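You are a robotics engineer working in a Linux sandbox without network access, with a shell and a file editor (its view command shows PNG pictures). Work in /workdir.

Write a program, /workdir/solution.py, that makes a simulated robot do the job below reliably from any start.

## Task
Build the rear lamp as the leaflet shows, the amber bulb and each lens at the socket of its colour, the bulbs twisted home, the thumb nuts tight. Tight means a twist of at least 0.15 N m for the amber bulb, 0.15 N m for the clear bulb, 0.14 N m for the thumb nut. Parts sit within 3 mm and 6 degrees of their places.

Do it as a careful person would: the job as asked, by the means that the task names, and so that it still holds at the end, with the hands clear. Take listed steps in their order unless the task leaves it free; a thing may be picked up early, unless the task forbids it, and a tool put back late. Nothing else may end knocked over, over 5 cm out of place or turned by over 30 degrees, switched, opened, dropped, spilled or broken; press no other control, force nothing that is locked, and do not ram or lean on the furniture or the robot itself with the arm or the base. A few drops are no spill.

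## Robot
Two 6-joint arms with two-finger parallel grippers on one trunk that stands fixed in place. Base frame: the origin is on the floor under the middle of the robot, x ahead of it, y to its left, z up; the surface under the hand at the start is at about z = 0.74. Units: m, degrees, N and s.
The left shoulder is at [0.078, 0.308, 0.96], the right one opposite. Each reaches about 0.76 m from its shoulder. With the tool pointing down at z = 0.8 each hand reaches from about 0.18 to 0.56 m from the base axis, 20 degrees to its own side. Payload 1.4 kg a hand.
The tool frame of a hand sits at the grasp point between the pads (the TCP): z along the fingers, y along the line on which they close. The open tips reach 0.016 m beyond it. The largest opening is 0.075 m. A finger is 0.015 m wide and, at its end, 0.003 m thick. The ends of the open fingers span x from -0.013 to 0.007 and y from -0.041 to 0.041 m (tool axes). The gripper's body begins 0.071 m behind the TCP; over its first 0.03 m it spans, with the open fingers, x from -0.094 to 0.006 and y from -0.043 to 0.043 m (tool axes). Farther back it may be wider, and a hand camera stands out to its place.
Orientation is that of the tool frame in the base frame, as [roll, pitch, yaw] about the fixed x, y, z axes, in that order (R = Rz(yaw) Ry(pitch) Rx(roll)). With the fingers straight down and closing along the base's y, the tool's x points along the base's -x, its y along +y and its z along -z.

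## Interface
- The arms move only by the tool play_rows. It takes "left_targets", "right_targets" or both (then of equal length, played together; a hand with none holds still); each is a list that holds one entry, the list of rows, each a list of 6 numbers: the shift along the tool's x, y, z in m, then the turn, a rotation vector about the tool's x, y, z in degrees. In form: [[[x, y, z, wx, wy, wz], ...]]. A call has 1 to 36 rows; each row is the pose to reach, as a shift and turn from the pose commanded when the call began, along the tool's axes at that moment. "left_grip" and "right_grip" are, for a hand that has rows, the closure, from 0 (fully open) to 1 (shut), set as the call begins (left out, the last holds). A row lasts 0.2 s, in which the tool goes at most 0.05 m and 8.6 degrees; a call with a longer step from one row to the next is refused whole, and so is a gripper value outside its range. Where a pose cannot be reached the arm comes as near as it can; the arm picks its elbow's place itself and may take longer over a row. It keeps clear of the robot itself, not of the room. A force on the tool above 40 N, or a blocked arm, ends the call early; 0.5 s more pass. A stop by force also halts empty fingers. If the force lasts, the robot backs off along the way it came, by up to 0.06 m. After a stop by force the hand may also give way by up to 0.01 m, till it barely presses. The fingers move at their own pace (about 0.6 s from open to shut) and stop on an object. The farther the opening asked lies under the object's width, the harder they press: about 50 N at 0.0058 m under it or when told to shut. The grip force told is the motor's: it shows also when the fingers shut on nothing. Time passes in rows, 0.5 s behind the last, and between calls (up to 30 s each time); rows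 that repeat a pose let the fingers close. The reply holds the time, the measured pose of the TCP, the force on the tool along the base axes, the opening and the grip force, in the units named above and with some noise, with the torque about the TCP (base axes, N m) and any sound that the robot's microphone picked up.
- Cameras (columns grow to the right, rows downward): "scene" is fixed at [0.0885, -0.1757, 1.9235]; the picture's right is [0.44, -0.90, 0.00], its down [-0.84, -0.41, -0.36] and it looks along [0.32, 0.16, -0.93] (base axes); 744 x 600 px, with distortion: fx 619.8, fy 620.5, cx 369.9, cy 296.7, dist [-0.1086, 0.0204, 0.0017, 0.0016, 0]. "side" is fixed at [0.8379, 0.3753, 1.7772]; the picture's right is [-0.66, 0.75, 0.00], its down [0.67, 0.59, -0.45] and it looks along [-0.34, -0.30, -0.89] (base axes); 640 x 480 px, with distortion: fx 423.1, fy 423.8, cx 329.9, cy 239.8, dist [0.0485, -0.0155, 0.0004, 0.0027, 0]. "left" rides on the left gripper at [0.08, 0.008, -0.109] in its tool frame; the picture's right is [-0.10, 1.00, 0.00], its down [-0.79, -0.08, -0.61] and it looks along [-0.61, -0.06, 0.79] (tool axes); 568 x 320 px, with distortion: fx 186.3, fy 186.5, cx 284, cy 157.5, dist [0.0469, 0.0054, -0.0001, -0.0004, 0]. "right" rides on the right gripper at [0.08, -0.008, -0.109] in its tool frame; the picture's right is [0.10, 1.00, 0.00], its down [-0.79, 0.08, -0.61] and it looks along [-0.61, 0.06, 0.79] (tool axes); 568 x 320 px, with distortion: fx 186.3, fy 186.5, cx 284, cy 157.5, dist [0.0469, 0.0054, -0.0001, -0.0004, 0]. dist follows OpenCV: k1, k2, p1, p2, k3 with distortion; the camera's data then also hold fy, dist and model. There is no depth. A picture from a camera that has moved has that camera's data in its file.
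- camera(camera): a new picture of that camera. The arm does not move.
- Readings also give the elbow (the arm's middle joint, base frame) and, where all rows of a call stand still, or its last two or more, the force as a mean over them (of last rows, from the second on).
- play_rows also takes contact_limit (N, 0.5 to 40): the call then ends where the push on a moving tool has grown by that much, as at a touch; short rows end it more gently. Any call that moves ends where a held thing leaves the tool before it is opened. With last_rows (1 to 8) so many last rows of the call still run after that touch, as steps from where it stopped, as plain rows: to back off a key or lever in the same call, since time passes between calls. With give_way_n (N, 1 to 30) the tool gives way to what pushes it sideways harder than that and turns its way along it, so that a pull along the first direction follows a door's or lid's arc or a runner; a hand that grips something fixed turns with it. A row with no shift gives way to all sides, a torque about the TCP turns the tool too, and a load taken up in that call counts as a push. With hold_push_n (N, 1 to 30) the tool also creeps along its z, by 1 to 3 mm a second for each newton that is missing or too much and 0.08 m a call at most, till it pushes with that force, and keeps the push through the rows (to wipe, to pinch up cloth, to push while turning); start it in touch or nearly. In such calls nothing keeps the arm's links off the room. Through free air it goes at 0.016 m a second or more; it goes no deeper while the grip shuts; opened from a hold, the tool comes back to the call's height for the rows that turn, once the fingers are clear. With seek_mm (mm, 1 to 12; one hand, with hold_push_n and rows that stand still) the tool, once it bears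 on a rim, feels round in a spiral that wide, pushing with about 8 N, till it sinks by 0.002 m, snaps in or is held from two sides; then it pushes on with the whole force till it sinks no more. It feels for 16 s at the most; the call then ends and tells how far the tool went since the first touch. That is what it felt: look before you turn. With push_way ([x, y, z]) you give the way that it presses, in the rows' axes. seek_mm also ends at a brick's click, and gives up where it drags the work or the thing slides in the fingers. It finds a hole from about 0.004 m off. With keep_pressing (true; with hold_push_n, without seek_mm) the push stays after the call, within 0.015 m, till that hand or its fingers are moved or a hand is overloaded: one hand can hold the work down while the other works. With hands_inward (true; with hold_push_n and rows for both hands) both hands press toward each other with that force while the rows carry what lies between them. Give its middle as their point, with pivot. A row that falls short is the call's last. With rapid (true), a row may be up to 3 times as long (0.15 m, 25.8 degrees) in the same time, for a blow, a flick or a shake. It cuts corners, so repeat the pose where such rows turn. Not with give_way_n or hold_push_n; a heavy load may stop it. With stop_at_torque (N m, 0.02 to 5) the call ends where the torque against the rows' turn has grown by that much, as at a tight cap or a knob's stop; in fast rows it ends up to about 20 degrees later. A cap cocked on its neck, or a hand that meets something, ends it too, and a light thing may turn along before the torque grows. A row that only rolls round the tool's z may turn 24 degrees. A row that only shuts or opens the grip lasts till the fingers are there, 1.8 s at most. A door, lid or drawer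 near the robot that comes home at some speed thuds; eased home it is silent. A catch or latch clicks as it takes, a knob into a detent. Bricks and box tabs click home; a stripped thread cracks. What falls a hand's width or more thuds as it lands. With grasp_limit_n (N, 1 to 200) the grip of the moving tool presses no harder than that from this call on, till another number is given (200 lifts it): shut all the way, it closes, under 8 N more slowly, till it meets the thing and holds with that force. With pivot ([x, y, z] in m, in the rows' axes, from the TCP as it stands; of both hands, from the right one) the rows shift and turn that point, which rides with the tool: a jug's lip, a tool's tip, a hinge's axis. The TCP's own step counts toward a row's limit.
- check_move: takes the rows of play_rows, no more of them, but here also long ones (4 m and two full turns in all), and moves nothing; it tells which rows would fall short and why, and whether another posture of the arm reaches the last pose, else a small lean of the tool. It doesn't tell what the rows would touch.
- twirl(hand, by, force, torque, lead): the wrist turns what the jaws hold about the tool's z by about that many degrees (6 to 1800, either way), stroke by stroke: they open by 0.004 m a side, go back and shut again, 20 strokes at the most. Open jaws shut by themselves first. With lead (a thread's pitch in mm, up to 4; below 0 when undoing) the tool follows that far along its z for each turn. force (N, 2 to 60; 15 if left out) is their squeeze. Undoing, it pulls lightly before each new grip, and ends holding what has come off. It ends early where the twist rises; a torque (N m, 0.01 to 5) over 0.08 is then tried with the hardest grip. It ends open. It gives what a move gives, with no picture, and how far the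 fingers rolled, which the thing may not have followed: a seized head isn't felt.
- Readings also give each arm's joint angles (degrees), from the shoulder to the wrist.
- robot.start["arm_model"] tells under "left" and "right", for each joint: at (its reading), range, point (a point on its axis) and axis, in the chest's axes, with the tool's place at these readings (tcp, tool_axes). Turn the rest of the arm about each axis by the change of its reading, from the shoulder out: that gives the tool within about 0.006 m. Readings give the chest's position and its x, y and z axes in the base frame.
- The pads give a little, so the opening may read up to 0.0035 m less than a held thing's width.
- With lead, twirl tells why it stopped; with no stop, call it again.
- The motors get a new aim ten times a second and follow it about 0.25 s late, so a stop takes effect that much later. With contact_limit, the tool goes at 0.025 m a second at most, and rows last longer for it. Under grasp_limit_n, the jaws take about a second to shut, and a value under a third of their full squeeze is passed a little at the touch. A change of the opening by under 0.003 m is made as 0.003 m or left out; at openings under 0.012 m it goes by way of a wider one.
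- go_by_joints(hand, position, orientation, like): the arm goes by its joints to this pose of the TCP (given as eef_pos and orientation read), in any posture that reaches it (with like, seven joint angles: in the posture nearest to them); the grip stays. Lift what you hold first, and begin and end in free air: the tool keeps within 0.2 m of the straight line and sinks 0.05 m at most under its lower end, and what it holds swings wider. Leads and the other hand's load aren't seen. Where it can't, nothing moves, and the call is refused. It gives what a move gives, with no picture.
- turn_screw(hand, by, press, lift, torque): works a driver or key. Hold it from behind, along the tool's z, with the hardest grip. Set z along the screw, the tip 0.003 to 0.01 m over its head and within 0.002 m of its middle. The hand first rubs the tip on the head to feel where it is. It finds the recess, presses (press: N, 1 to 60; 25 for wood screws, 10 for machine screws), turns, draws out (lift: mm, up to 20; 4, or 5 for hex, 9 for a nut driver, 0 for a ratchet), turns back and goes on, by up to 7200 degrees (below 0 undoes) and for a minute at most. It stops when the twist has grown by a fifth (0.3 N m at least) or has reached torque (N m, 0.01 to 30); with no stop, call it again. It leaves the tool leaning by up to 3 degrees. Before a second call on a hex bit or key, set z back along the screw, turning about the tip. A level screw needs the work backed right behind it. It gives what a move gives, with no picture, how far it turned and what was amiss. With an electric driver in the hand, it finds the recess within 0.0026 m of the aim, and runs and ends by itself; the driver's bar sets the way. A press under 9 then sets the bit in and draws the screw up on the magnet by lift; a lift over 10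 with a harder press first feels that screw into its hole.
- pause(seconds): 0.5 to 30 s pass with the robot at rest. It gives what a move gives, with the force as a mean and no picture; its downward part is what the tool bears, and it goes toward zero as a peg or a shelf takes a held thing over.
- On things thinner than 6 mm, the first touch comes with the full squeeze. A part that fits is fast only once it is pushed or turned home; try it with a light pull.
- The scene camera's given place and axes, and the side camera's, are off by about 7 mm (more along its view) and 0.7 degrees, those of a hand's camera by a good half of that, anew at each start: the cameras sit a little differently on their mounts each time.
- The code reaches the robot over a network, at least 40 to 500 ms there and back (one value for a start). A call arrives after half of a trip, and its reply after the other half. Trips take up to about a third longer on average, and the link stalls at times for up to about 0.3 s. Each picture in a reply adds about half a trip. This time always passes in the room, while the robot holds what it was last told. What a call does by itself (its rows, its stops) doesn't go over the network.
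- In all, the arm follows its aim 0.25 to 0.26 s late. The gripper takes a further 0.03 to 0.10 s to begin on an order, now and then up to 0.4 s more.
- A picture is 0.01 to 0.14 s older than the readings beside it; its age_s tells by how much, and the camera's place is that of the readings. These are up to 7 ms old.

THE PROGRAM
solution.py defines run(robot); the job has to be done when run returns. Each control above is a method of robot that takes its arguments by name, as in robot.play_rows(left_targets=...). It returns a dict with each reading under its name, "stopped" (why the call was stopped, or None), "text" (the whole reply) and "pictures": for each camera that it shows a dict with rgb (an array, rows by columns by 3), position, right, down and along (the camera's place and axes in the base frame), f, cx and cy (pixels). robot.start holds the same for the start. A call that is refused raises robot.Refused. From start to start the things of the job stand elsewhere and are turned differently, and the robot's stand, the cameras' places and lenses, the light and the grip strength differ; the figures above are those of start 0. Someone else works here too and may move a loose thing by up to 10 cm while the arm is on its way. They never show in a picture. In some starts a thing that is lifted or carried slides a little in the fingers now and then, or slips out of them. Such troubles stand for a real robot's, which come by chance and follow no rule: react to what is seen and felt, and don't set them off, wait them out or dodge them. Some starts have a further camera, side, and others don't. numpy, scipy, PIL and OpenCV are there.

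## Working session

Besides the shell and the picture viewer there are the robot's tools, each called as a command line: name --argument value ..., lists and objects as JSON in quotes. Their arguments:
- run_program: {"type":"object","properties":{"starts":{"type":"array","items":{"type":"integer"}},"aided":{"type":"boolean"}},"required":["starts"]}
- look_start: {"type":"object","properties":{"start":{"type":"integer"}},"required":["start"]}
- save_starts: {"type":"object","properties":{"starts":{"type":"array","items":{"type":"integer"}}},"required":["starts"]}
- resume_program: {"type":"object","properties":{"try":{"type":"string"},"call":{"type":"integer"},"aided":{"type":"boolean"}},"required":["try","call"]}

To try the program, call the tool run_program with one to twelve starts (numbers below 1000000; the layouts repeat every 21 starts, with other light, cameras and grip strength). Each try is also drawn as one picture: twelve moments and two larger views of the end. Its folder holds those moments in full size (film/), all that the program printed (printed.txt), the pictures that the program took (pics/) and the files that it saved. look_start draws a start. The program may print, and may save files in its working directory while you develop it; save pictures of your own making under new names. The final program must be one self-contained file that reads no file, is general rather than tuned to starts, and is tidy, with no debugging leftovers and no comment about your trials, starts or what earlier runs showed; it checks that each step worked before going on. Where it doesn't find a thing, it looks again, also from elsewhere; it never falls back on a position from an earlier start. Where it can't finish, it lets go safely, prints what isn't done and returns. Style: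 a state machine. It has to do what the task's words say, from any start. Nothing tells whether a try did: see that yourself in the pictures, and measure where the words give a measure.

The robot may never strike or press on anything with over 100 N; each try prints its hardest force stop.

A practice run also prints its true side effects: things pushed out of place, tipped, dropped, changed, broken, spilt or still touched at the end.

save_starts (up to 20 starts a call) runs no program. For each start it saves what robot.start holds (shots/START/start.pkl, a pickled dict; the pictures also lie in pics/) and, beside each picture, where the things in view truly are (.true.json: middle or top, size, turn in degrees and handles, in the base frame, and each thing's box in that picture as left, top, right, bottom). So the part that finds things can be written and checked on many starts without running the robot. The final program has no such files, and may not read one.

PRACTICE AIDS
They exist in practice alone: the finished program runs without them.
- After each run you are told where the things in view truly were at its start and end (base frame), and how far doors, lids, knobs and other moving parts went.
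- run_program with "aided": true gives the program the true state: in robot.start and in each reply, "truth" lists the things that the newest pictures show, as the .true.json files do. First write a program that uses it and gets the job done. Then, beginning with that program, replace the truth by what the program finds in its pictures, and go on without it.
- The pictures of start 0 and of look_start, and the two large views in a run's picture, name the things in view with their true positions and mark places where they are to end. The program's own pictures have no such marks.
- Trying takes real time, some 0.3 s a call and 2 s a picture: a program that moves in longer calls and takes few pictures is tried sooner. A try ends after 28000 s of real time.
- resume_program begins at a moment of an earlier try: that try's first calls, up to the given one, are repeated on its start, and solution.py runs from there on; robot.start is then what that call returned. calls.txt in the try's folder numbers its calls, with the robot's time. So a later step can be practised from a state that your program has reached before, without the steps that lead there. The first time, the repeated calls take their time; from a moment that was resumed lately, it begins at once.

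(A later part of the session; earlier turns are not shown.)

```bash
cd /workdir && cat src/p4_arm.py src/p4b_survey.py src/p5a_parts.py
```

```text
# ---------------------------------------------------------------- an arm

# The errors of an arm: zeros and gains of its joints, their sag, its foot, its camera's mount, and a rest that drifts.
ZERO, GAIN, SAG, FOOT, MOUNT, DRIFT = (slice(*ends) for ends in itertools.pairwise((0, 6, 12, 15, 21, 27, 33)))
DRIFT_VARIANCE = np.diag(spread(0.6, 0.6, 0.1, 0.1))
MID_POSTURE = rad([0, 35, 95, 50, 0, 0])
BACKLASH = rad([0.12, 0.08, 0.04, 0.03, 0.06, 0.08])
ROWS, ROW_TIME = 36, 0.2


class Trouble(Exception):
    """Something is not as expected; the robot has to step back and look again."""


def overhang(q):
    """How far the hand stands out from the shoulder, the elbow and the wrist."""
    links = np.sin(np.cumsum(q[..., 1:4], -1) - (0, ELBOW_BEND, 0)) * (UPPER_ARM, FOREARM, 0.2)
    return np.cumsum(links[..., ::-1], -1)[..., ::-1]


def eased(length, step):
    """Fractions of a way that start and end gently and advance by step at most."""
    n = 1
    while True:
        pace = np.minimum(np.minimum(np.arange(1, n + 1), np.arange(n, 0, -1)) / 3, 1)
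        if pace.sum() * step >= length:
            return np.cumsum(pace) / pace.sum()
        n += 1


class Arm:
    """Joint readings q, the true tool pose T that they stand for, and moves that allow for the joints' friction."""

    def __init__(self, robot, hand, belief):
        self.robot, self.hand, self.belief = robot, hand, belief
        self.errors, self.play_taken = np.zeros(DRIFT.stop), np.zeros(6)
        self.q, self.held, self.held_width = None, None, 0.0
        self.read(robot.start)
        self.aim, self.aim_known = self.q.copy(), False
        self.mount = inv(forward(hand, self.q)[0]) @ View(robot.start["pictures"][hand]).told
        self.drag_scale = np.ones((2, 6))
        self.seen_at = self.q.copy()
        belief.reset(self, self.prior())

    def prior(self):
        sigma = np.r_[rad([1, 1, 1, 4, 4, 4]), [0.006] * 6, rad([0.8] * 3), [7 * MM] * 3, rad([0.3, 0.3, 0.01]),
                      [3 * MM] * 3, rad([0.4] * 3), np.sqrt(DRIFT_VARIANCE)]
        # The wrong zeros turn the hand, but leave its tip near its place.
        mix, T = np.eye(len(sigma)), forward(self.hand, MID_POSTURE)[0]
        for j, dq in enumerate(np.eye(6) * 1e-5):
            mix[FOOT, j][:3] = -gap(T, forward(self.hand, MID_POSTURE + dq)[0])[:3] / 1e-5
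        return mix @ np.diag(sigma ** 2) @ mix.T

    # The model of the arm

    def slip(self, q, errors):
        """True joint angles less their readings."""
        d = errors[ZERO] + errors[GAIN] * (q - MID_POSTURE)
        d[..., 1:4] += errors[SAG] * (overhang(q) - overhang(MID_POSTURE))
        return d

    def foot(self, errors):
        home = pose(p=ARM_BASE[self.hand])
        return moved(home, errors[FOOT]) @ inv(home)

    def tool(self, errors):
        q = self.q - self.play_taken + self.slip(self.q, errors)
        return moved(self.foot(errors) @ forward(self.hand, q)[0], errors[DRIFT])

    def tool_at(self, q):
        true = forward(self.hand, q + self.slip(q, self.errors))[0]
        return moved(self.foot(self.errors) @ true, self.errors[DRIFT])

    def camera(self, errors):
        return self.tool(errors) @ moved(self.mount, errors[MOUNT])

    def reading_for(self, T):
        q = inverse(self.hand, inv(self.foot(self.errors)) @ moved(T, -self.errors[DRIFT]))
        return q - self.slip(q - self.slip(q, self.errors), self.errors)

    def jacobian(self, model):
        T = model(self.errors)
        return np.array([gap(T, model(self.errors + d)) for d in np.eye(len(self.errors)) * 1e-6]).T / 1e-6

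    def blocks(self):
        return [(self, self.jacobian(self.tool))]

    def nudge(self, d):
        self.errors = self.errors + d
        self.T = self.tool(self.errors)

    # Readings

    def read(self, reply):
        hand = self.hand
        turn = Rotation.from_euler("xyz", reply[f"{hand}_orientation"], degrees=True).as_matrix()
        j, flip = reply[f"{hand}_joint angles"], -SIDE[hand]
        told = rad([flip * j[0], j[1], j[3], j[4], flip * (j[5] - 90), flip * j[6]])
        fine = inverse(hand, pose(turn, reply[f"{hand}_eef_pos"]))
        self.set_joints(fine if np.abs(fine - told).max() < rad(0.4) else told)
        self.width, self.squeeze = reply[f"{hand}_grip_width"], reply[f"{hand}_gripper_force"]
        self.force, self.moment = np.array(reply[f"{hand}_contact_force"]), np.array(reply[f"{hand}_moment"])

    def set_joints(self, q):
        if self.q is not None:
            self.play_taken = np.clip(self.play_taken + q - self.q, -BACKLASH, BACKLASH)
        self.q = q
        self.T = self.tool(self.errors)

    def picture(self):
        view = View(self.robot.camera(camera=self.hand)["pictures"][self.hand])
        keep = np.ones(len(self.errors))
        keep[DRIFT] = np.exp(-norm((self.q - self.seen_at) * (1, 1, 1, 0.5, 0.5, 0.3)) / rad(40))
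        self.belief.fade(self, keep, np.r_[np.zeros(DRIFT.start), DRIFT_VARIANCE])
        self.nudge(self.errors * (keep - 1))
        self.seen_at = self.q.copy()
        view.T = self.camera(self.errors)
        return view

    def bulk(self):
        """Sets of points that each span one piece of the arm."""
        joints, around = forward(self.hand, self.q)[1], box((-55, 55), (-55, 55), (-55, 55))
        return ([np.vstack([a + around, b + around]) for a, b in itertools.pairwise(joints)]
                + [apply(self.T, box((-125, 15), (-85, 85), (-190, 40))),
                   apply(self.T, box((0, 110), (-30, 30), (-140, -90)))])

    # Moves

    def drag(self, q, way):
        """How far the aim must lead joints that turn the given way."""
        load = np.abs(overhang(q))
        size = rad([0.3, 0.3 + 2.6 * load[0], 0.4 + 1.3 * load[1], 0.7, 0.65, 0.6])
        return way * size * np.where(way > 0, *self.drag_scale)

    def play(self, aims, grip=None, **options):
        """Plays rows of joint aims."""
        self.resync()
        aims = np.clip(aims, JOINT_LOW - rad(2), JOINT_HIGH + rad(2))
        poses = [forward(self.hand, self.aim)[0]]
        for q in aims:
            d = gap(poses[-1], forward(self.hand, q)[0])
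            n = int(max(norm(d[:3]) / 0.048, norm(d[3:]) / rad(8.3))) + 1
            poses += [moved(poses[-1], d * k / n) for k in range(1, n + 1)]
        if grip is not None:
            options[f"{self.hand}_grip"] = float(np.clip(1 - grip / OPENING, 0, 1))
        for first in range(0, len(poses) - 1, ROWS):
            steps = [inv(poses[first]) @ T for T in poses[first + 1:first + 1 + ROWS]]
            rows = [[*map(float, D[:3, 3]), *map(float, deg(rotvec(D[:3, :3])))] for D in steps]
            reply = self.robot.play_rows(**{f"{self.hand}_targets": [rows]}, **options)
            self.read(reply)
            if reply["stopped"] or "out of reach" in reply["text"]:
                self.aim_known = False
            if reply["stopped"]:
                raise Trouble(f"the {self.hand} arm stopped: {reply['stopped']}")
            if self.held and self.width < self.held_width / 2:
                raise Trouble(f"the {self.held.name} slipped out")
        self.aim = aims[-1]

    def resync(self):
        """Makes the aim known again, after a call that changed it by itself."""
        if not self.aim_known:
            T = forward(self.hand, self.q)[0]
            angles = Rotation.from_matrix(T[:3, :3]).as_euler("xyz", degrees=True)
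            self.aim, self.aim_known = self.q.copy(), True
            self.read(self.robot.go_by_joints(hand=self.hand, position=T[:3, 3].tolist(), orientation=angles.tolist()))

    def follow(self, path, free=True):
        """Takes the joints through the given readings, leading each by its friction, which free moves measure."""
        if np.isnan(path).any():
            raise Trouble(f"the {self.hand} arm cannot reach that far")
        self.resync()
        aims, at, way = [], self.q.copy(), np.zeros(6)
        for q in path:
            turning = np.abs(q - at) > rad(0.08) + BACKLASH
            way = np.where(turning, np.sign(q - at), way)
            at = np.where(turning, q, at)
            aims.append(np.where(way == 0, self.aim, q + self.drag(q, way)))
        self.play(aims)
        if free and self.aim_known:
            size = (self.aim - self.q) / self.drag(self.q, np.where(way == 0, 1, way))
            for j in np.nonzero(way)[0]:
                self.drag_scale[int(way[j] < 0), j] *= 1 + 0.3 * np.clip(size[j] - 1, -0.5, 0.5)

    def travel(self, stops, speed):
        """Goes through joint space by way of the readings stops."""
        path = []
        for start, goal in itertools.pairwise([self.q, *stops]):
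            samples = [forward(self.hand, start + t * (goal - start))[0] for t in np.linspace(0, 1, 13)]
            steps = np.array([gap(A, B) for A, B in itertools.pairwise(samples)])
            length = 12 * np.maximum(norm(steps[:, :3], axis=1), 0.3 * norm(steps[:, 3:], axis=1)).max()
            path += [start + t * (goal - start) for t in eased(length, speed * ROW_TIME)]
        self.follow(path)

    def glide(self, T, speed=0.06, free=True):
        """Takes the tool along a straight line to the true pose T."""
        d = gap(self.T, T)
        length = max(norm(d[:3]), 0.2 * norm(d[3:]))
        self.follow([self.reading_for(moved(self.T, t * d)) for t in eased(length, speed * ROW_TIME)], free)

    def settle(self, T, tolerance):
        """Comes down to T again and again in the same way, each time allowing for what it missed by before."""
        goal, above = self.reading_for(T), self.reading_for(shift(z=8 * MM) @ T)
        if np.isnan([goal, above]).any():
            return
        way = np.where(goal > above, 1, -1)
        run_up = np.maximum(np.abs(goal - above), rad([0.5, 0, 0.5, 0.8, 0.8, 0.8])) * way
        lead = self.drag(goal, way)
        for _ in range(4):
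            if norm(gap(T, self.T)[:2]) < tolerance:
                break
            self.play([goal - run_up - lead] * 3 + [goal + lead - t * run_up for t in (1, 0.7, 0.4, 0.15, 0)])
            lead += 0.8 * (goal + BACKLASH * way - self.q)

    def open(self, width):
        self.held = None
        for _ in range(3):
            self.play([self.q], grip=width)
            if abs(self.width - width) < 4 * MM:
                break

    def shut(self, force):
        for _ in range(4):
            before = self.width
            self.play([self.q], grip=0, grasp_limit_n=force)
            if self.squeeze > 0.3 * force and abs(self.width - before) < 0.7 * MM:
                break


class FixedCamera:
    """A camera in the room, whose true place is a little off its given one."""

    def __init__(self, robot, name, belief):
        self.robot, self.name, self.errors = robot, name, np.zeros(6)
        self.told = View(robot.start["pictures"][name]).told
        belief.reset(self, spread(7, 10, 0.7, 0.7))

    def camera(self, errors):
        return moved(self.told, errors)

    def jacobian(self, model):
        return np.eye(6)

    def nudge(self, d):
        self.errors = self.errors + d

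    def picture(self):
        view = View(self.robot.camera(camera=self.name)["pictures"][self.name])
        view.T = self.camera(self.errors)
        return view


# ---------------------------------------------------------------- finding things on the bench

class Overview:
    """Tells the stuffs in a picture by their colour against the bench, and finds things by their plan."""
    NEAR, REACHED, FAR, WIDE = 0.15, 0.83, 0.95, 0.8

    def __init__(self, view):
        self.view = view
        r, g, b = cv2.split(np.log(cv2.GaussianBlur(view.rgb.astype(np.float32), (0, 0), 0.6) + 8))
        colour = np.dstack([(r + g + b) / 3, r - g, b - g])
        P = self.grid(0.01, 0).reshape(-1, 3)
        P = P[view.shows(P) & (np.abs(P[:, 0] - 0.55) < 0.2) & (np.abs(P[:, 1]) < 0.55)]
        column, row = np.round(view.project(P)).astype(int).T
        x, y = np.meshgrid(np.linspace(-1, 1, view.width), np.linspace(-1, 1, view.height))
        terms, samples = np.dstack([x ** 0, x, y, x * x, x * y, y * y]), colour[row, column]
        bench = np.median(samples, 0)
        for tolerance in (1.5, 1, 0.7):
            plain = (np.abs(samples - bench) / (0.12, 0.05, 0.05)).max(1) < tolerance
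            smooth = np.linalg.lstsq(terms[row, column][plain], samples[plain], rcond=None)[0]
            bench = terms[row, column] @ smooth
        light, red, blue = cv2.split((colour - terms @ smooth).astype(np.float32))
        grey = ramp(blue, 0.015, 0.05) * ramp(np.abs(red), 0.25, 0.12)
        self.stuffs = {
            "bench": ramp(np.abs(light), 0.35, 0.25) * ramp(np.hypot(red, blue), 0.08, 0.05),
            "black": ramp(light, -0.4, -0.65) * grey,
            "blue": ramp(red, -0.3, -0.6) * ramp(blue, 0.25, 0.45),
            "grey": grey * ramp(light, -0.7, -0.45),
            "clear": grey * ramp(light, -0.3, -0.12),
            "wood": ramp(red, 0.08, 0.15) * ramp(red, 0.45, 0.35) * ramp(blue, -0.15, -0.25),
            "amber": ramp(red, 0.33, 0.42) * ramp(blue, -0.45, -0.65),
            "red": ramp(red, 0.5, 0.8) * ramp(blue, -0.6, -0.3),
            "chrome": np.maximum(ramp(light, -0.25, -0.45), grey * ramp(light, 0, -0.2))
                      * ramp(blue, -0.3, -0.15) * ramp(np.abs(red), 0.35, 0.2)}
        self.stuffs["other"] = 1 - self.stuffs["bench"]
        self.free = 1 - view.blind

    def grid(self, step, height):
        x, y = np.meshgrid(np.arange(self.NEAR, self.FAR, step), np.arange(-self.WIDE, self.WIDE, step), indexing="ij")
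        return np.dstack([x, y, np.full_like(x, BENCH + height)])

    def sample(self, stuff, P):
        u = self.view.project(P).astype(np.float32)
        return cv2.remap(self.stuffs[stuff] * self.free, u[..., 0], u[..., 1], cv2.INTER_LINEAR)

    def mean(self, stuff, P, places):
        """The share of a stuff at the points P of a thing, for each of its places x, y, yaw."""
        u = self.view.project(at_places(P, places)).astype(np.float32)
        return cv2.remap(self.stuffs[stuff], u[..., 0], u[..., 1], cv2.INTER_LINEAR).mean(1)

    def bench_edges(self):
        """The x of the bench's front, and the y of its right and its left end."""
        P = self.grid(2 * MM, 0)
        xs, ys, bench = P[:, 0, 0], P[0, :, 1], self.sample("bench", P)
        front = xs[np.argmax(cv2.blur(bench[:, np.abs(ys) < 0.45], (1, 3)).mean(1) > 0.4)]
        inside = ys[bench[(xs > front) & (xs < front + 0.4)].mean(0) > 0.4]
        return front, inside[0], inside[-1]

    def cover(self, P, margin=1, inside=True):
        """Rules out the part of the picture that the points span, or all but that part."""
        hull = cv2.convexHull(np.round(self.view.project(P)).astype(np.int32))
        mask = cv2.polylines(cv2.fillConvexPoly(np.zeros_like(self.free), hull, 1), [hull], True, 1, 2 * margin + 1)
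        self.free = self.free * (mask != inside)

    def find(self, stuff, shape, poses, height, allowed=None):
        """The best score for the section of a shape at a height, in one of the poses about the origin, and its pose."""
        long = shape.radius > 0.08
        step = 4 * MM if long else 2 * MM
        P = self.grid(step, height)
        plan, n = self.sample(stuff, P), int((shape.radius + 0.02) / step)
        x, y = np.mgrid[-n:n + 1, -n:n + 1] * step
        barred = P[..., 0] > self.REACHED if allowed is None else ~allowed(P)
        found = []
        for T in poses:
            local = apply(inv(T), np.dstack([x, y, np.full_like(x, BENCH + height)]))
            d = shape.distance(local)
            within, around = d < -0.5 * MM, (d > 3 * MM) & (d < 10 * MM)
            ends = np.abs(local[..., 0]) > shape.half[0] - shape.corner / 2 if long else x > 0
            kernel = within / within.sum() - sum(side / side.sum() for side in (around & ends, around & ~ends)) / 2
            score = np.where(barred, -1, cv2.filter2D(plan, -1, kernel, borderType=cv2.BORDER_REPLICATE))
            i = np.unravel_index(score.argmax(), score.shape)
            found.append((score[i], shift(*P[i][:2]) @ T))
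        return max(found, key=lambda option: option[0])


# ---------------------------------------------------------------- the things of the job

class Status(enum.IntEnum):
    LOST = 0        # its place is unknown
    SPOTTED = 1     # found by its colour and plan
    KNOWN = 2       # its outline was fitted in a picture from nearby
    SEATED = 3      # in the lamp
    DONE = 4        # in the lamp, and checked or turned home


def turns(count, span=2 * np.pi):
    return [rot_z(a) for a in np.arange(count) * span / count]


ALL_ROUND = np.array([pose(R) for R in turns(36)])
END_FOR_END = np.array([pose(R) for R in turns(2)])

# A way to hold a part: the tool's pose in the part's frame.
Grip = collections.namedtuple("Grip", "tool cost")
# A way in which a part may lie, with its covariance; the unusual ones must fit better by their handicap.
Stance = collections.namedtuple("Stance", "T cov handicap")


def pinch(point, pitch, depth, yaw=0.0):
    """The tool, leant by pitch degrees, with a point between its pads and depth short of their tips."""
    return pose(pointing_down(yaw, rad(pitch), yaw), point) @ shift(z=depth - FINGER[0, 0])


def pinch_above(point, pitch, yaw=0.0):
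    """As pinch, with the lowest corner of the tips at the height of the point."""
    G = pinch(point, pitch, 4 * MM, yaw)
    return shift(z=point[2] - apply(G, TIP)[:, 2].min()) @ G


class Item(Thing):
    """A thing that is looked for on the bench, by its stuff and by its section at a height."""
    stuff, section, raised = "other", 0.0, 0.0
    headings = turns(45, np.pi)
    doubt = spread(5, 0.3, 0.1, 2)

    def __init__(self, belief, name, shape, extras=()):
        super().__init__(belief, name, shape, extras)
        self.status = Status.LOST

    def resting(self, R, x, y, floor=0.0):
        """Its pose with the axes R, its middle over x, y and its lowest point at the height floor."""
        p = (x, y, 0) - R @ self.shape.centre
        return pose(R, (p[0], p[1], BENCH + floor - (self.shape.cloud @ R[2]).min()))

    def spot(self, overview, world):
        poses = [self.resting(R, 0, 0, self.raised) for R in self.headings]
        return overview.find(self.stuff, self.shape, poses, self.raised + self.section)

    def stances(self, world):
        return [Stance(self.T, spread(30, 0.1, 0.1, 8), 0.15)]


class Leaflet(Item):
    """A sheet that leans back from its foot."""
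    SLOPE = pose(rot_y(rad(-59)))

    def __init__(self, belief):
        super().__init__(belief, "leaflet", LEAFLET_FOOT, [(LEAFLET_SHEET, self.SLOPE @ shift(LEAFLET_SHEET.half[0]))])

    def spot(self, overview, world):
        across, up = np.linspace(-0.2, 0.2, 9), (0.008, 0.04, 0.1, 0.17, 0.25)
        sheet = apply(self.SLOPE, [(s, y, 0) for s in up for y in across])
        beside = apply(self.SLOPE, [(s, y, 0) for s in up[:4] for y in (-0.225, 0.225)])
        before = np.array([(-0.01, y, 0) for y in across])
        front, right, left = world.edges
        best, reach = np.array([front + 0.45, (right + left) / 2, 0]), np.array([0.25, 0.45, rad(24)])
        for counts in ((37, 61, 13), (11, 11, 9)):
            places = best + reach * np.stack(np.meshgrid(*[np.linspace(-1, 1, n) for n in counts]), -1).reshape(-1, 3)
            inside, *outside = (overview.mean(self.stuff, P, places) for P in (sheet, beside, before))
            scores = inside - np.mean(outside, 0)
            best, reach = places[scores.argmax()], reach * 3 / counts
        return scores.max(), on_bench(*best)


class Block(Item):
    stuff, section = "wood", 6 * MM


class Rest(Item):
    """The rack that a plate lies on at the start."""

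    def __init__(self, belief, plate):
        super().__init__(belief, f"rest of the {plate.name}", REST_SPINE,
                         [(REST_BAR, shift(x)) for x in (-0.115, -0.037, 0.037, 0.115)])
        self.put(shift(z=-plate.raised) @ plate.T, spread(0.1, 0.1, 0.01, 0.01))
        self.status = Status.KNOWN


class Housing(Item):
    stuff, section = "black", 20 * MM

    def __init__(self, belief):
        glands = [(GLAND, spin @ shift(0.108, 0.047, 0.004)) for spin in END_FOR_END]
        super().__init__(belief, "housing", HOUSING,
                         glands + [(SOCKET, shift(x)) for x in SOCKETS] + [(STUD, shift(x)) for x in STUDS])
        self.sockets = {}

    def spot(self, overview, world):
        top = next((plate for plate in (world.bezel, world.seal) if plate.parent is self), None)
        if top is None:
            score, T = super().spot(overview, world)
        else:
            poses = [on_bench(0, 0, heading(R[:, 0]), top.seat) for R in self.headings]
            score, T = overview.find(top.stuff, top.shape, poses, top.seat + top.section)
            T = shift(z=-top.seat) @ T
        return score, T @ END_FOR_END[int(T[:3, 0] @ self.T[:3, 0] < 0)]

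    def read_sockets(self, view):
        """Tells the colour of each socket, if the picture shows all three."""
        rings = [apply(self.T, circle(9.3 * MM, 26.5 * MM, 0, x)[:, :3]) for x in SOCKETS]
        if all(view.shows(ring).mean() > 0.7 for ring in rings):
            pixels = [np.round(view.project(ring[view.shows(ring)])).astype(int) for ring in rings]
            r, g, b = np.log([view.rgb[u[:, 1], u[:, 0]].mean(0) + 4 for u in pixels]).T
            clear = np.argmin(r - b)
            red, amber = sorted({0, 1, 2} - {clear}, key=lambda i: g[i] - b[i])
            self.sockets = {"amber": SOCKETS[amber], "red": SOCKETS[red], "clear": SOCKETS[clear]}


class Part(Item):
    """A loose part of the lamp. Heights are those of its foot over the bench, when it is over its seat:
    it hovers for a last look, is aimed down to aim, and has gone in if it is no higher than entered."""
    headings, spins = turns(1), ALL_ROUND
    side_tilt = None
    in_hand = spread(1.2, 0.8, 1.5, 1.5)
    seat_x, most_turn, turned = 0.0, 0, 0.0

    def over_seat(self, housing, height, x=None):
        return housing.T @ shift(self.seat_x if x is None else x, 0, height)

    def upright(self, x, y, floor=0.0):
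        return self.resting(np.eye(3), x, y, floor)

    def on_side(self, x, y, count, floor=0.0):
        return [self.resting(R @ rot_y(rad(self.side_tilt)), x, y, floor) for R in turns(count)]

    def stance(self, T, cov, handicap):
        carry = lever(T[:3, 3] - apply(T, self.shape.centre))
        return Stance(T, carry @ cov @ carry.T, handicap)

    def stances(self, world):
        x, y, _ = self.middle()
        floors = world.floors(self)
        found = [self.stance(self.upright(x, y, floor), spread(7, 0.3, 0.2, 0.1), 0.03) for floor in floors]
        found += [self.stance(self.upright(x, y, floor), spread(7, 5, 9, 0.1), 0.1) for floor in floors[-1:]]
        if self.side_tilt:
            found += [self.stance(T, spread(7, 1, 3, 12), 0.15) for T in self.on_side(x, y, 12)]
        return found

    def set_downs(self, x, y):
        return [self.upright(x, y)]


class Reflector(Part):
    stuff, section, side_tilt = "chrome", 26 * MM, 62.8
    grips = [Grip(pinch_above((0, 0, 25.5 * MM), p), (p / 30) ** 2) for p in range(-45, 66, 5)]
    widths, opening, release, force = (46 * MM, 57 * MM), 68 * MM, 63 * MM, 15
    seat, hover, aim, entered = 8 * MM, 42 * MM, 5 * MM, 14 * MM

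    def __init__(self, belief):
        super().__init__(belief, "reflector", REFLECTOR)

    def pieces(self):
        return [(SEATED_REFLECTOR if isinstance(self.parent, Housing) else REFLECTOR, np.eye(4))]


class Bulb(Part):
    side_tilt = 82
    grips = [Grip(pinch((0, 0, GLOBE), sign * p, 6 * MM), (p / 50) ** 2) for p in range(0, 131, 5) for sign in (1, -1)]
    widths, opening, release, force = (20 * MM, 28 * MM), 40 * MM, 36 * MM, 15
    seat, hover, aim, entered = 13 * MM, 36 * MM, 9 * MM, 19 * MM
    in_hand = spread(1.2, 0.8, 3, 3)
    turn_step, most_turn, turn_opening = 12, 260, 38 * MM

    def __init__(self, belief, colour):
        super().__init__(belief, f"{colour} bulb", BULB[colour])
        self.colour, self.stuff = colour, "amber" if colour == "amber" else "grey"

    def spot(self, overview, world):
        found = [overview.find(self.stuff, self.shape, self.on_side(0, 0, 24), 11 * MM)]
        holes = world.bulb_holes()
        if len(holes):
            found.append(overview.find(self.stuff, self.shape, [self.upright(0, 0, 4 * MM)], 4 * MM + GLOBE,
                                       lambda P: norm(P[..., None, :2] - holes, axis=-1).min(-1) < 7 * MM))
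        return max(found, key=lambda option: option[0])

    def stances(self, world):
        x, y, _ = self.middle()
        found = [self.stance(T, spread(6, 1, 3, 12), 0.03)
                 for floor in world.floors(self) for T in self.on_side(x, y, 12, floor)]
        return found + [self.stance(self.upright(*hole, 4 * MM), spread(2.5, 1, 2, 0.1), 0.0)
                        for hole in world.bulb_holes() if norm(hole - (x, y)) < 0.035]

    def set_downs(self, x, y):
        return self.on_side(x, y, 8)

    def turn_grip(self, pitch, yaw):
        return pinch((0, 0, self.seat + GLOBE), pitch, 6.5 * MM, yaw)


class Lens(Part):
    section = 18 * MM
    grips = [Grip(pinch_above((0, 0, 11 * MM), p), (p / 30) ** 2) for p in range(-20, 56, 5)]
    widths, opening, release, force = (52 * MM, 62 * MM), 73 * MM, 67 * MM, 15
    seat, hover, aim, entered = 32 * MM, 52 * MM, 29 * MM, 35.5 * MM

    def __init__(self, belief, colour):
        super().__init__(belief, f"{colour} lens", LENS[colour])
        self.colour = self.stuff = colour


class Nut(Part):
    stuff, section = "black", 9 * MM
    grips = [Grip(pinch_above((0, 0, 4 * MM), p), (p / 18) ** 2) for p in range(-10, 51, 5)]
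    widths, opening, release, force = (15 * MM, 22 * MM), 36 * MM, 30 * MM, 20
    seat, hover, aim, entered = 48 * MM, 56 * MM, 43 * MM, 52 * MM
    in_hand = spread(1.5, 0.4, 0.7, 0.7)
    turn_step, most_turn, turn_opening = 20, 3400, 32 * MM

    def __init__(self, belief):
        super().__init__(belief, "thumb nut", NUT)

    def turn_grip(self, pitch, yaw):
        return pinch_above((0, 0, self.seat - min(self.turned / 360, 6) * MM + 5 * MM), pitch, yaw)


class Plate(Part):
    """Is held by the web between two holes, and drops the last of its way, as the fingers cannot follow."""
    headings, spins, raised = Item.headings, END_FOR_END, 17 * MM
    in_hand = spread(1.5, 1, 1.5, 1.5)

    @staticmethod
    def web_grips(thickness):
        """The tips reach 6 mm under the plate, and the fingers cross it midway on the web."""
        grips, depth = [], 6 * MM + thickness / 2
        edges = np.vstack([np.linspace(TIP[0], TIP[1], 40), np.linspace(TIP[0], (FINGER_FRONT, 0, -0.01), 40),
                           np.linspace(TIP[1], (FINGER[3, 1], 0, FINGER[3, 0]), 40)])
        for pitch, yaw in itertools.product(range(-30, 61, 3), (np.pi / 2, -np.pi / 2)):
            G = pinch_above((PITCH / 2 * MM, 0, -6 * MM), pitch, yaw)
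            P = apply(G, edges)
            across = P[np.abs(P[:, 2] - P[:, 2].min() - depth) < 0.5 * MM, 1]
            grips.append(Grip(shift(y=-(across.min() + across.max()) / 2) @ G, (pitch / 30) ** 2))
        return grips

    def stances(self, world):
        x, y, _ = self.middle()
        R = rot_z(heading(self.T[:3, 0]))
        return [Stance(self.resting(R, x, y, self.raised), spread(25, 0.3, 0.2, 8), 0.1),
                Stance(self.T, spread(15, 10, 5, 8), 0.15)]

    def set_downs(self, x, y):
        return []


class Seal(Plate):
    stuff, section, grips = "blue", 1 * MM, Plate.web_grips(SEAL.height)
    widths, opening, release, force = (14 * MM, 29 * MM), 36 * MM, 27 * MM, 25
    seat, hover, aim, entered = 30 * MM, 66 * MM, 47 * MM, 53 * MM

    def __init__(self, belief):
        super().__init__(belief, "seal", SEAL)


class Bezel(Plate):
    stuff, section, grips = "grey", 4 * MM, Plate.web_grips(BEZEL.height)
    widths, opening, release, force = (10 * MM, 25 * MM), 30 * MM, 20 * MM, 40
    seat, hover, aim, entered = 36 * MM, 80 * MM, 65 * MM, 71 * MM

    def __init__(self, belief):
        super().__init__(belief, "bezel", BEZEL)
```

```bash
cd /workdir && cat src/p5b_world.py src/p6a_plan.py src/p6b_drag.py
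```

```text
# ---------------------------------------------------------------- the world as known

class World:
    """Both arms, the cameras and all things, kept up to date by pictures."""

    def __init__(self, robot):
        self.belief = belief = Belief()
        self.arms = [Arm(robot, hand, belief) for hand in HANDS]
        self.cameras = [FixedCamera(robot, name, belief) for name in ("scene", "side") if name in robot.start["pictures"]]
        self.housing, self.seal, self.bezel = Housing(belief), Seal(belief), Bezel(belief)
        self.leaflet = Leaflet(belief)
        self.blocks = [Block(belief, "reflector block", REFLECTOR_BLOCK, [(PEG, shift(x)) for x in (-0.08, 0, 0.08)]),
                       Block(belief, "bulb block", BULB_BLOCK)]
        self.lenses = [Lens(belief, colour) for colour in ("red", "amber", "clear")]
        self.reflectors = [Reflector(belief) for _ in SOCKETS]
        self.nuts = [Nut(belief) for _ in STUDS]
        self.bulbs = [Bulb(belief, colour) for colour in ("amber", "clear", "clear")]
        self.small_parts = self.lenses + self.reflectors + self.nuts + self.bulbs
        self.items = [self.leaflet, self.housing, self.seal, self.bezel] + self.blocks + self.small_parts
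        self.rests, self.false_hits, self.edges = {}, [], None

    def things(self, *ignore):
        """All things whose place is known, at least roughly."""
        return [t for t in self.items + list(self.rests.values()) if t.status > Status.LOST and t not in ignore]

    def seats(self, part):
        """The free places along the housing that a part may go to."""
        sockets = self.housing.sockets
        if isinstance(part, Plate):
            return [0.0]
        if isinstance(part, Lens) or isinstance(part, Bulb) and part.colour == "amber":
            return [sockets[part.colour]]
        places = STUDS if isinstance(part, Nut) else [sockets["red"], sockets["clear"]] if isinstance(part, Bulb) else SOCKETS
        taken = [t.seat_x for t in self.small_parts if type(t) is type(part) and t.status >= Status.SEATED]
        return [x for x in places if x not in taken]

    def bulb_holes(self):
        block = self.blocks[1]
        holes = apply(block.T, [(x, 0, 0) for x, _ in block.shape.holes])[:, :2]
        return holes if block.status > Status.LOST else holes[:0]

    def floors(self, part):
        """The heights of the bench and of the broad things that a part may be lying on."""
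        below = [t for t in self.things(part, self.leaflet) if isinstance(t.shape, Slab)
                 and (np.abs(apply(inv(t.T), part.middle())[:2]) < t.shape.half + 0.015).all()]
        return [0.0] + sorted(t.T[2, 3] + t.shape.height - BENCH for t in below)[-1:]

    # Finding things in the whole picture

    def survey(self, eye):
        """Looks for all lost things in one picture of a fixed camera or a hand."""
        view = self.picture(eye)
        overview = Overview(view)
        if eye is self.cameras[0]:
            self.edges = overview.bench_edges()
        front, right, left = self.edges
        overview.cover([(x, y, BENCH) for x in (front + 3 * MM, Overview.FAR) for y in (right + 6 * MM, left - 6 * MM)],
                       0, inside=False)
        for P in [P for arm in self.arms if eye in self.cameras for P in arm.bulk()]:
            overview.cover(P)
        for thing in self.things():
            self.rule_out(overview, thing)
        for least, item in itertools.product((0.48, 0.28), self.items):
            if item.status == Status.LOST:
                self.spot(eye, overview, item, least if item in self.small_parts else 0.3)

    def spot(self, eye, overview, item, least):
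        free = overview.free
        for name, P in self.false_hits:
            if name == item.name:
                overview.cover(P)
        if item is self.blocks[1] and self.blocks[0].status > Status.LOST:
            overview.cover(self.blocks[0].cloud())
        score, T = item.spot(overview, self)
        overview.free = free
        if score < least:
            return
        item.put(T, item.doubt + spread(60, 0, 0, 0))
        sight = unit(T[:3, 3] - overview.view.T[:3, 3])
        information = np.zeros((6, 6))
        information[:3, :3] = (np.eye(3) - np.outer(sight, sight)) / (3 * MM) ** 2
        self.take_in(eye, overview.view, item, Sighting(T, information))
        item.status = Status.SPOTTED
        self.rule_out(overview, item)

    def rule_out(self, overview, thing):
        """Keeps the search for other things off this one. Parts may stand on the blocks, so these stay open."""
        if not isinstance(thing, Block):
            P = thing.cloud()
            P = np.vstack([P, P * (1, 1, 0) + UP * BENCH]) if isinstance(thing.shape, Slab) else P
            overview.cover(P, 4 if isinstance(thing.shape, Slab) else 2)

    # Fitting outlines

    def picture(self, eye):
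        """A picture in which the camera's own gripper is marked as blind."""
        view = eye.picture()
        if eye in self.arms:
            for sign in (1, -1):
                for near, far in itertools.pairwise(apply(eye.T, finger_corners(eye.width, sign))):
                    view.blank(np.vstack([near, far]), 3)
            view.blank(apply(eye.T, box((-94, 7), (-50, 50), (-100, -70))), 5)
        return view

    def apparent(self, eye, thing):
        carry = lever(thing.T[:3, 3] - eye.camera(eye.errors)[:3, 3])
        return thing.blocks() + [(eye, -carry @ eye.jacobian(eye.camera))]

    def sight(self, arm, view, thing, stance=None):
        """Fits a thing to the picture, where it is expected or in the given stance."""
        view.T = arm.camera(arm.errors)
        cov = self.belief.expected(self.apparent(arm, thing))
        others = [piece for t in self.things(thing) for piece in t.placed()]
        if stance is None:
            return locate(view, thing.pieces(), thing.T, cov, others)
        return locate(view, thing.pieces(), stance.T, cov + stance.cov, others)

    def take_in(self, eye, view, thing, sighting):
        seen = inv(view.T) @ sighting.T
        self.belief.learn(self.apparent(eye, thing), lambda: gap(thing.T, eye.camera(eye.errors) @ seen),
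                          sighting.information)

    def observe(self, arm, view, thing, stances=(), sure=0.8):
        """Takes in the stance that fits best, the expected one first. Tells whether any fitted."""
        best, chosen = self.sight(arm, view, thing), None
        merit = best.fit if best.good() else 0
        for stance in stances if merit < sure else ():
            sighting = self.sight(arm, view, thing, stance)
            if sighting.good() and sighting.fit - stance.handicap > merit:
                best, chosen, merit = sighting, stance, sighting.fit - stance.handicap
        if merit == 0:
            return False
        if chosen is not None:
            thing.put(chosen.T, chosen.cov + spread(3, 0, 0, 0), thing.parent)
        self.take_in(arm, view, thing, best)
        return True

    def landmarks(self, view):
        """The things that help to tell where the hand is, broad ones first."""
        found = [self.housing, self.bezel] + ([] if self.bezel.parent is self.housing else [self.seal])
        found += [part for part in self.small_parts if part.parent is None and not isinstance(part, Bulb)]
        return [t for t in found if t.status >= Status.KNOWN and t.parent not in self.arms
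                and norm(t.middle() - view.T[:3, 3]) < 0.28 + t.shape.radius and view.shows(t.cloud()).mean() > 0.35]

    def look(self, arm, *leave):
        """Takes a hand picture and learns from the landmarks in it, but for the given things."""
        view = self.picture(arm)
        for thing in self.landmarks(view):
            if thing not in leave:
                sighting = self.sight(arm, view, thing)
                if sighting.good(0.7, 20):
                    self.take_in(arm, view, thing, sighting)
        return view

    def identify(self, arm, view, item):
        """Finds out how a thing lies that is about where it is believed to be."""
        sure = 0.8 if item.status >= Status.KNOWN else 0.9
        if not self.observe(arm, view, item, item.stances(self), sure):
            return False
        item.status = max(item.status, Status.KNOWN)
        if item is self.housing and not item.sockets:
            view.T = arm.camera(arm.errors)
            item.read_sockets(view)
        return True

    def learn_mount(self, arm):
        """Tells from the outline of the open fingers how the camera sits on the hand."""
        view = arm.picture()
        fingers = Thing(self.belief, "fingers", Fingers())
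        fingers.put(arm.T, spread(0.2, 0.4, 0.1, 0.1), arm)
        sighting = locate(view, fingers.pieces(), fingers.T, self.belief.expected(self.apparent(arm, fingers)))
        if sighting.good(0.6, 60):
            self.take_in(arm, view, fingers, sighting)
        return sighting.good(0.6, 60)


# ---------------------------------------------------------------- planning the hands' work

RAISE = rad([0, -10, 0, 10, 0, 0])
FOLDED = rad([0, 5, 95, 80, 0, 0])

# How a part gets from one pose to another: the spin leaves it alike, and the grip is laid on that.
Transfer = collections.namedtuple("Transfer", "cost arm grip spin goal")


def posture_cost(q):
    """Grows as a posture nears the end of a joint; infinite beyond it."""
    room = np.minimum(q - JOINT_LOW, JOINT_HIGH - q)
    cost = (np.maximum(1 - room / rad(20), 0) ** 2).sum(-1) * 2 + 0.05 * q[..., 5] ** 2
    return np.where(room.min(-1) > rad(2), cost, np.inf)


class Floor:
    """A map of how far each point of the bench lies from the given sets of points."""
    STEP, CORNER, SIZE = 4 * MM, np.array([0.0, -0.9]), (275, 450)

    def __init__(self, clouds):
        empty = np.ones(self.SIZE, np.uint8)
        for P in clouds:
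            cv2.fillConvexPoly(empty, cv2.convexHull(self.cells(P)[:, ::-1].astype(np.int32)), 0)
        self.distance = cv2.distanceTransform(empty, cv2.DIST_L2, 5) * self.STEP

    def cells(self, P):
        return np.clip(np.round((P[..., :2] - self.CORNER) / self.STEP).astype(int), 0, np.array(self.SIZE) - 1)

    def room(self, P):
        i = self.cells(P)
        return self.distance[i[..., 0], i[..., 1]]


class Planner:
    """Finds grips and ways that the arms can reach, and that keep clear of all things but the ignored ones."""

    def __init__(self, world, *ignore):
        self.world, self.things = world, world.things(*ignore)
        self.solids = [(shape, inv(A), apply(A, shape.centre), apply(A, shape.cloud)[:, 2].max())
                       for thing in self.things for shape, A in thing.placed()]

    def clearance(self, P, enough=0.02):
        least = min(enough, P[:, 2].min() - BENCH)
        middle = P.mean(0)
        extent = norm(P - middle, axis=1).max()
        for shape, to_shape, centre, top in self.solids:
            if norm(centre - middle) < extent + shape.radius + least:
                near = P[P[:, 2] < top + least]
                if len(near):
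                    least = min(least, shape.distance(apply(to_shape, near)).min())
        return least

    def crowding(self, T, opening):
        """Grows as the gripper at T nears things; infinite if it would touch."""
        cloud = gripper_cloud(round(opening / MM))
        ends = cloud[:, 2] > -0.02
        tips = self.clearance(apply(T, cloud[ends]))
        rest = self.clearance(apply(T, cloud[~ends])) if tips > 0.5 * MM else 0
        return np.exp(-tips / (3 * MM)) * 3 + np.exp(-rest / (6 * MM)) * 6 if rest > 4 * MM else np.inf

    @staticmethod
    def strain(arm, poses):
        """The cost of coming straight down to each of the tool's poses."""
        cost = np.maximum(*(posture_cost(arm.reading_for(shift(z=z) @ poses)) for z in (0, 0.05)))
        return np.where(poses[..., 2, 2] < -0.3, cost, np.inf)

    def cheapest(self, arm, poses, opening, limit=np.inf):
        """The least cost among the tool's poses, and its index."""
        strain, best = self.strain(arm, poses), (np.inf, 0)
        for i in np.argsort(strain):
            if strain[i] >= min(best[0], limit):
                break
            best = min(best, (strain[i] + self.crowding(poses[i], opening), i))
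        return best

    def transfer(self, part, start, goal, limit=np.inf):
        """The cheapest way to carry a part from one pose to another in one grip, or None."""
        options, best = [], None
        for arm, grip in itertools.product(self.world.arms, part.grips):
            ends = [T @ part.spins @ grip.tool for T in (start, goal)]
            options.append((grip.cost + sum(self.strain(arm, poses).min() for poses in ends), arm, grip, ends))
        for least, arm, grip, ends in sorted(options, key=lambda option: option[0]):
            if least >= limit:
                break
            first, i = self.cheapest(arm, ends[0], part.opening, limit - grip.cost)
            cost = grip.cost + first + self.cheapest(arm, ends[1], part.release, limit - grip.cost - first)[0]
            if cost < limit:
                best, limit = Transfer(cost, arm, grip, part.spins[i], goal), cost
        return best

    def free_spots(self, part, keep_out=()):
        """Places where a part may be put down, each with its cost, handy and roomy ones first."""
        front, right, left = self.world.edges
        P = np.stack(np.meshgrid(np.arange(front + 0.05, 0.66, 0.01), np.arange(right + 0.06, left - 0.06, 0.01)), -1)
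        P = P.reshape(-1, 2)
        room = Floor([t.cloud() for t in self.things] + list(keep_out)).room(P) - part.shape.radius
        reach = np.min([norm(P - base[:2], axis=1) for base in ARM_BASE.values()], 0)
        cost = np.where(room > 8 * MM, 5 * np.exp(-room / (15 * MM)), np.inf) + 2 * ramp(P[:, 0] - front, 0.09, 0.04)
        rank, found = cost + 20 * np.maximum(reach - 0.44, 0), []
        while rank.min() < np.inf and len(found) < 30:
            i = rank.argmin()
            found.append((cost[i], P[i]))
            rank[norm(P - P[i], axis=1) < 0.055] = np.inf
        return found

    def relay(self, part, goal=None, keep_out=(), limit=np.inf):
        """The cheapest way to put a part down at a free spot from which it can go on to the goal, or None."""
        best = None
        for cost, (x, y) in self.free_spots(part, keep_out):
            cost += 3 * norm(part.middle()[:2] - (x, y))
            for T in part.set_downs(x, y):
                onward = Transfer(0, *[None] * 4) if goal is None else self.transfer(part, T, goal, limit - cost)
                way = onward and self.transfer(part, part.T, T, limit - cost - onward.cost)
                if way:
                    best, limit = way, cost + onward.cost + way.cost
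        return best

    def viewpoint(self, point, distance, turn=0.0, arms=None):
        """An arm and a tool pose from which its camera has a good view of a point."""
        options = []
        for arm in arms or self.world.arms:
            towards = heading(point - ARM_BASE[arm.hand])
            for lean, more, share in itertools.product((0, 15, 30, 45), (0, 0.04, 0.1, 0.2), (1, 0.5)):
                T = pose(pointing_down(towards + turn * share, rad(lean), towards), point) @ shift(z=-distance - more)
                options.append((posture_cost(arm.reading_for(T)) + (lean / 35) ** 2 + 40 * more + (1 - share)
                                + 3 * norm(point - ARM_BASE[arm.hand]), arm, T))
        for cost, arm, T in sorted(options, key=lambda option: option[0]):
            if cost < np.inf and self.clearance(apply(T, gripper_cloud(75)), 0.03) >= min(0.03, distance / 4):
                return arm, T
        raise Trouble("there is no good view")

    def stroke(self, part, axis):
        """An arm, a pitch and the yaws between which it can best turn a part about an upright axis."""
        best = (0, None)
        for pitch, arm in itertools.product((0, 8, 15, 25), self.world.arms):
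            yaws = heading(axis[:3, 3] - ARM_BASE[arm.hand]) + rad(np.arange(110, -111, -10))
            poses = np.array([axis @ part.turn_grip(pitch, yaw) for yaw in yaws])
            strain = self.strain(arm, poses)
            able = [s < 1.5 and self.crowding(T, part.turn_opening) < 3 for s, T in zip(strain, poses)]
            for works, run in itertools.groupby(range(len(yaws)), able.__getitem__):
                run = list(run)
                merit = (len(run) - 2) / (1 + pitch / 15) / (1 + strain[run].mean()) if works else 0
                if merit > best[0]:
                    best = merit, (arm, pitch, yaws[run[0]], yaws[run[-1]])
        return best[1]

    def route(self, arm, goal):
        """Postures that lead to the readings goal over all things."""
        cloud = gripper_cloud(round(arm.width / MM))
        if arm.held:
            cloud = np.vstack([cloud, apply(inv(arm.T), arm.held.cloud())])

        def room(q):
            return self.clearance(apply(arm.tool_at(q), cloud), 0.025)

        wanted, tried = min(room(arm.q), room(goal)) - 3 * MM, []
        for k in (0, 0.5, 1, 1.5, 2.2, 3):
            stops = [np.clip(q + k * RAISE, JOINT_LOW, JOINT_HIGH) for q in (arm.q, goal)] * (k > 0)
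            stops = [arm.q] + stops + [goal]
            rooms = [room(a + t * (b - a)) - (wanted if norm(b - a) < 0.5 else max(wanted, 0.02 * np.sin(np.pi * t)))
                     for a, b in itertools.pairwise(stops) for t in np.linspace(0, 1, int(norm(b - a) / 0.07) + 2)]
            tried.append((min(rooms), stops[1:]))
            if min(rooms) >= 0:
                break
        return max(tried, key=lambda way: way[0])[1]


# ---------------------------------------------------------------- planning where the housing goes

def place_of(T):
    return np.array([T[0, 3], T[1, 3], heading(T[:3, 0])])


def trailed(places, stud, pull):
    """Where the housing gets to when a stud is pulled by a vector: its other stud follows like a trailer's axle."""
    way, length = np.arctan2(pull[..., 1], pull[..., 0]), norm(pull, axis=-1)
    flip = np.where(stud > 0, 0, np.pi)
    off = 2 * np.arctan(np.tan(wrap(places[..., 2] + flip - way) / 2) * np.exp(-length / np.ptp(STUDS)))
    before, after = places[..., 2], way + off - flip
    return np.stack([places[..., 0] + pull[..., 0] + stud * (np.cos(before) - np.cos(after)),
                     places[..., 1] + pull[..., 1] + stud * (np.sin(before) - np.sin(after)), after], -1)


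class Haul:
    """Plans pulls at the studs that bring the housing to where the hands can turn its bulbs and nuts."""
    AXES = np.array([(x, 0, 0) for x in np.r_[STUDS, SOCKETS]])
    DISCS = np.array([(x, y, 0) for x in np.linspace(-0.128, 0.128, 7) for y in (-0.015, 0.015)]
                     + [(0.108, 0.029, 0), (-0.108, -0.029, 0)])
    PULLS = np.array([(s * np.cos(a), s * np.sin(a)) for a in rad(np.arange(0, 360, 15))
                      for s in (0.025, 0.05, 0.08, 0.11, 0.15, 0.2, 0.26)])
    PULL_COST, CLEARING_COST = 1.2, 1.5

    def __init__(self, world):
        self.world, self.here = world, place_of(world.housing.T)
        loose = [t for t in world.things(world.housing) if t.parent is None]
        self.small = [t for t in loose if t in world.small_parts]
        self.floor = Floor([t.cloud() for t in loose if t not in self.small])
        self.bases = np.array([apply(arm.foot(arm.errors), ARM_BASE[arm.hand])[:2] for arm in world.arms])
        self.plates = [(plate, self.holds(plate)) for plate in (world.seal, world.bezel) if plate.parent is None]

    def holds(self, plate):
        """The grips in which a plate can be picked up: cost, arm and tool."""
        planner = Planner(self.world, plate, self.world.housing, *self.small)
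        found = [(grip.cost + planner.cheapest(arm, plate.T @ plate.spins @ grip.tool, plate.opening)[0], arm, grip.tool)
                 for arm in self.world.arms for grip in plate.grips]
        return [hold for hold in found if hold[0] < np.inf]

    def reach(self, P):
        return norm(P[..., None, :2] - self.bases, axis=-1)

    def awkwardness(self, places):
        """How hard the work on the housing is at each of the places."""
        axes = at_places(self.AXES, places)
        cost = np.interp(self.reach(axes).min(-1), (0.18, 0.25, 0.45, 0.48, 0.51, 0.54, 0.9), (5, 0, 0, 0.4, 2, 6, 20))
        cost = cost.sum(-1) + 0.6 * ramp(axes[:, :2, 0] - self.world.edges[0], 0.07, 0.015).sum(-1)
        for plate, holds in self.plates:
            if holds:
                goals = np.array([on_bench(*place, plate.aim) for place in places])[:, None] @ END_FOR_END
                ways = np.min([hold + Planner.strain(arm, goals @ tool).min(1) for hold, arm, tool in holds], 0)
                cost += np.minimum(ways - min(hold[0] for hold in holds), 10)
        return cost

    def nearness(self, places):
        """How far the housing keeps from fixed things and from the front edge, and from each small part."""
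        fixed = self.floor.room(at_places(self.DISCS, places)).min(-1) - 0.025
        edge = at_places(self.AXES[:2], places)[..., 0].min(-1) - self.world.edges[0] - 0.012
        d = np.array([t.middle()[:2] for t in self.small]).reshape(-1, 2) - places[..., None, :2]
        c, s = np.cos(places[..., 2:]), np.sin(places[..., 2:])
        out = np.maximum(np.abs([c * d[..., 0] + s * d[..., 1], c * d[..., 1] - s * d[..., 0]])
                         - np.reshape((0.128, 0.02), (2,) + (1,) * places.ndim), 0)
        return np.minimum(fixed, edge), norm(out, axis=0) - 0.025 - np.array([t.shape.radius for t in self.small])

    def plan(self):
        """The pulls as (stud, vector), the places passed, and the small parts in their way."""
        room, rooms = self.nearness(self.here)
        tightest, nearest = min(room - 3 * MM, 4 * MM), np.minimum(rooms - 3 * MM, 12 * MM)
        beam = [(0.0, self.here, np.zeros(len(self.small), bool), [])]
        best = (self.awkwardness(self.here[None])[0], beam[0])
        moves = [(stud, pull) for stud in STUDS for pull in self.PULLS]
        studs, pulls = (np.array(column) for column in zip(*moves))
        for _ in range(4):
            grown = {}
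            for cost, place, blockers, way in beam:
                start = at_places(self.AXES[:2], place)[(studs > 0).astype(int), :2]
                ends = self.reach(np.array([start, start + pulls]))
                reach = np.where(ends.min(0) > 0.22, ends.max(0), np.inf).min(-1)
                push = -(pulls * (start - place[:2])).sum(1) / STUDS[1]
                passed = trailed(place, studs[:, None], pulls[:, None] * np.linspace(0.125, 1, 8)[:, None])
                room, rooms = self.nearness(passed)
                hit = blockers | (rooms < nearest).any(1)
                costs = (cost + self.PULL_COST + self.CLEARING_COST * (hit.sum(1) - blockers.sum()) + 2 * norm(pulls, axis=1)
                         + 2 * ramp(reach, 0.58, 0.67) + 15 * np.maximum(push, 0) + 2 * ramp(room, 0.022, 0).mean(1))
                for i in np.nonzero((reach < 0.67) & (push < 0.09) & (room.min(1) > tightest) & (costs < best[0]))[0]:
                    key = tuple(np.round(passed[i, -1] / (0.02, 0.02, 0.12)))
                    if key not in grown or costs[i] < grown[key][0]:
                        grown[key] = costs[i], passed[i, -1], hit[i], way + [(*moves[i], passed[i])]
            if not grown:
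                break
            nodes = list(grown.values())
            totals = np.array([node[0] for node in nodes]) + self.awkwardness(np.array([node[1] for node in nodes]))
            beam = [nodes[i] for i in np.argsort(totals)[:80]]
            best = min(best, (totals.min(), beam[0]), key=lambda option: option[0])
        _, _, blockers, way = best[1]
        return way, [t for t, hit in zip(self.small, blockers) if hit]
```

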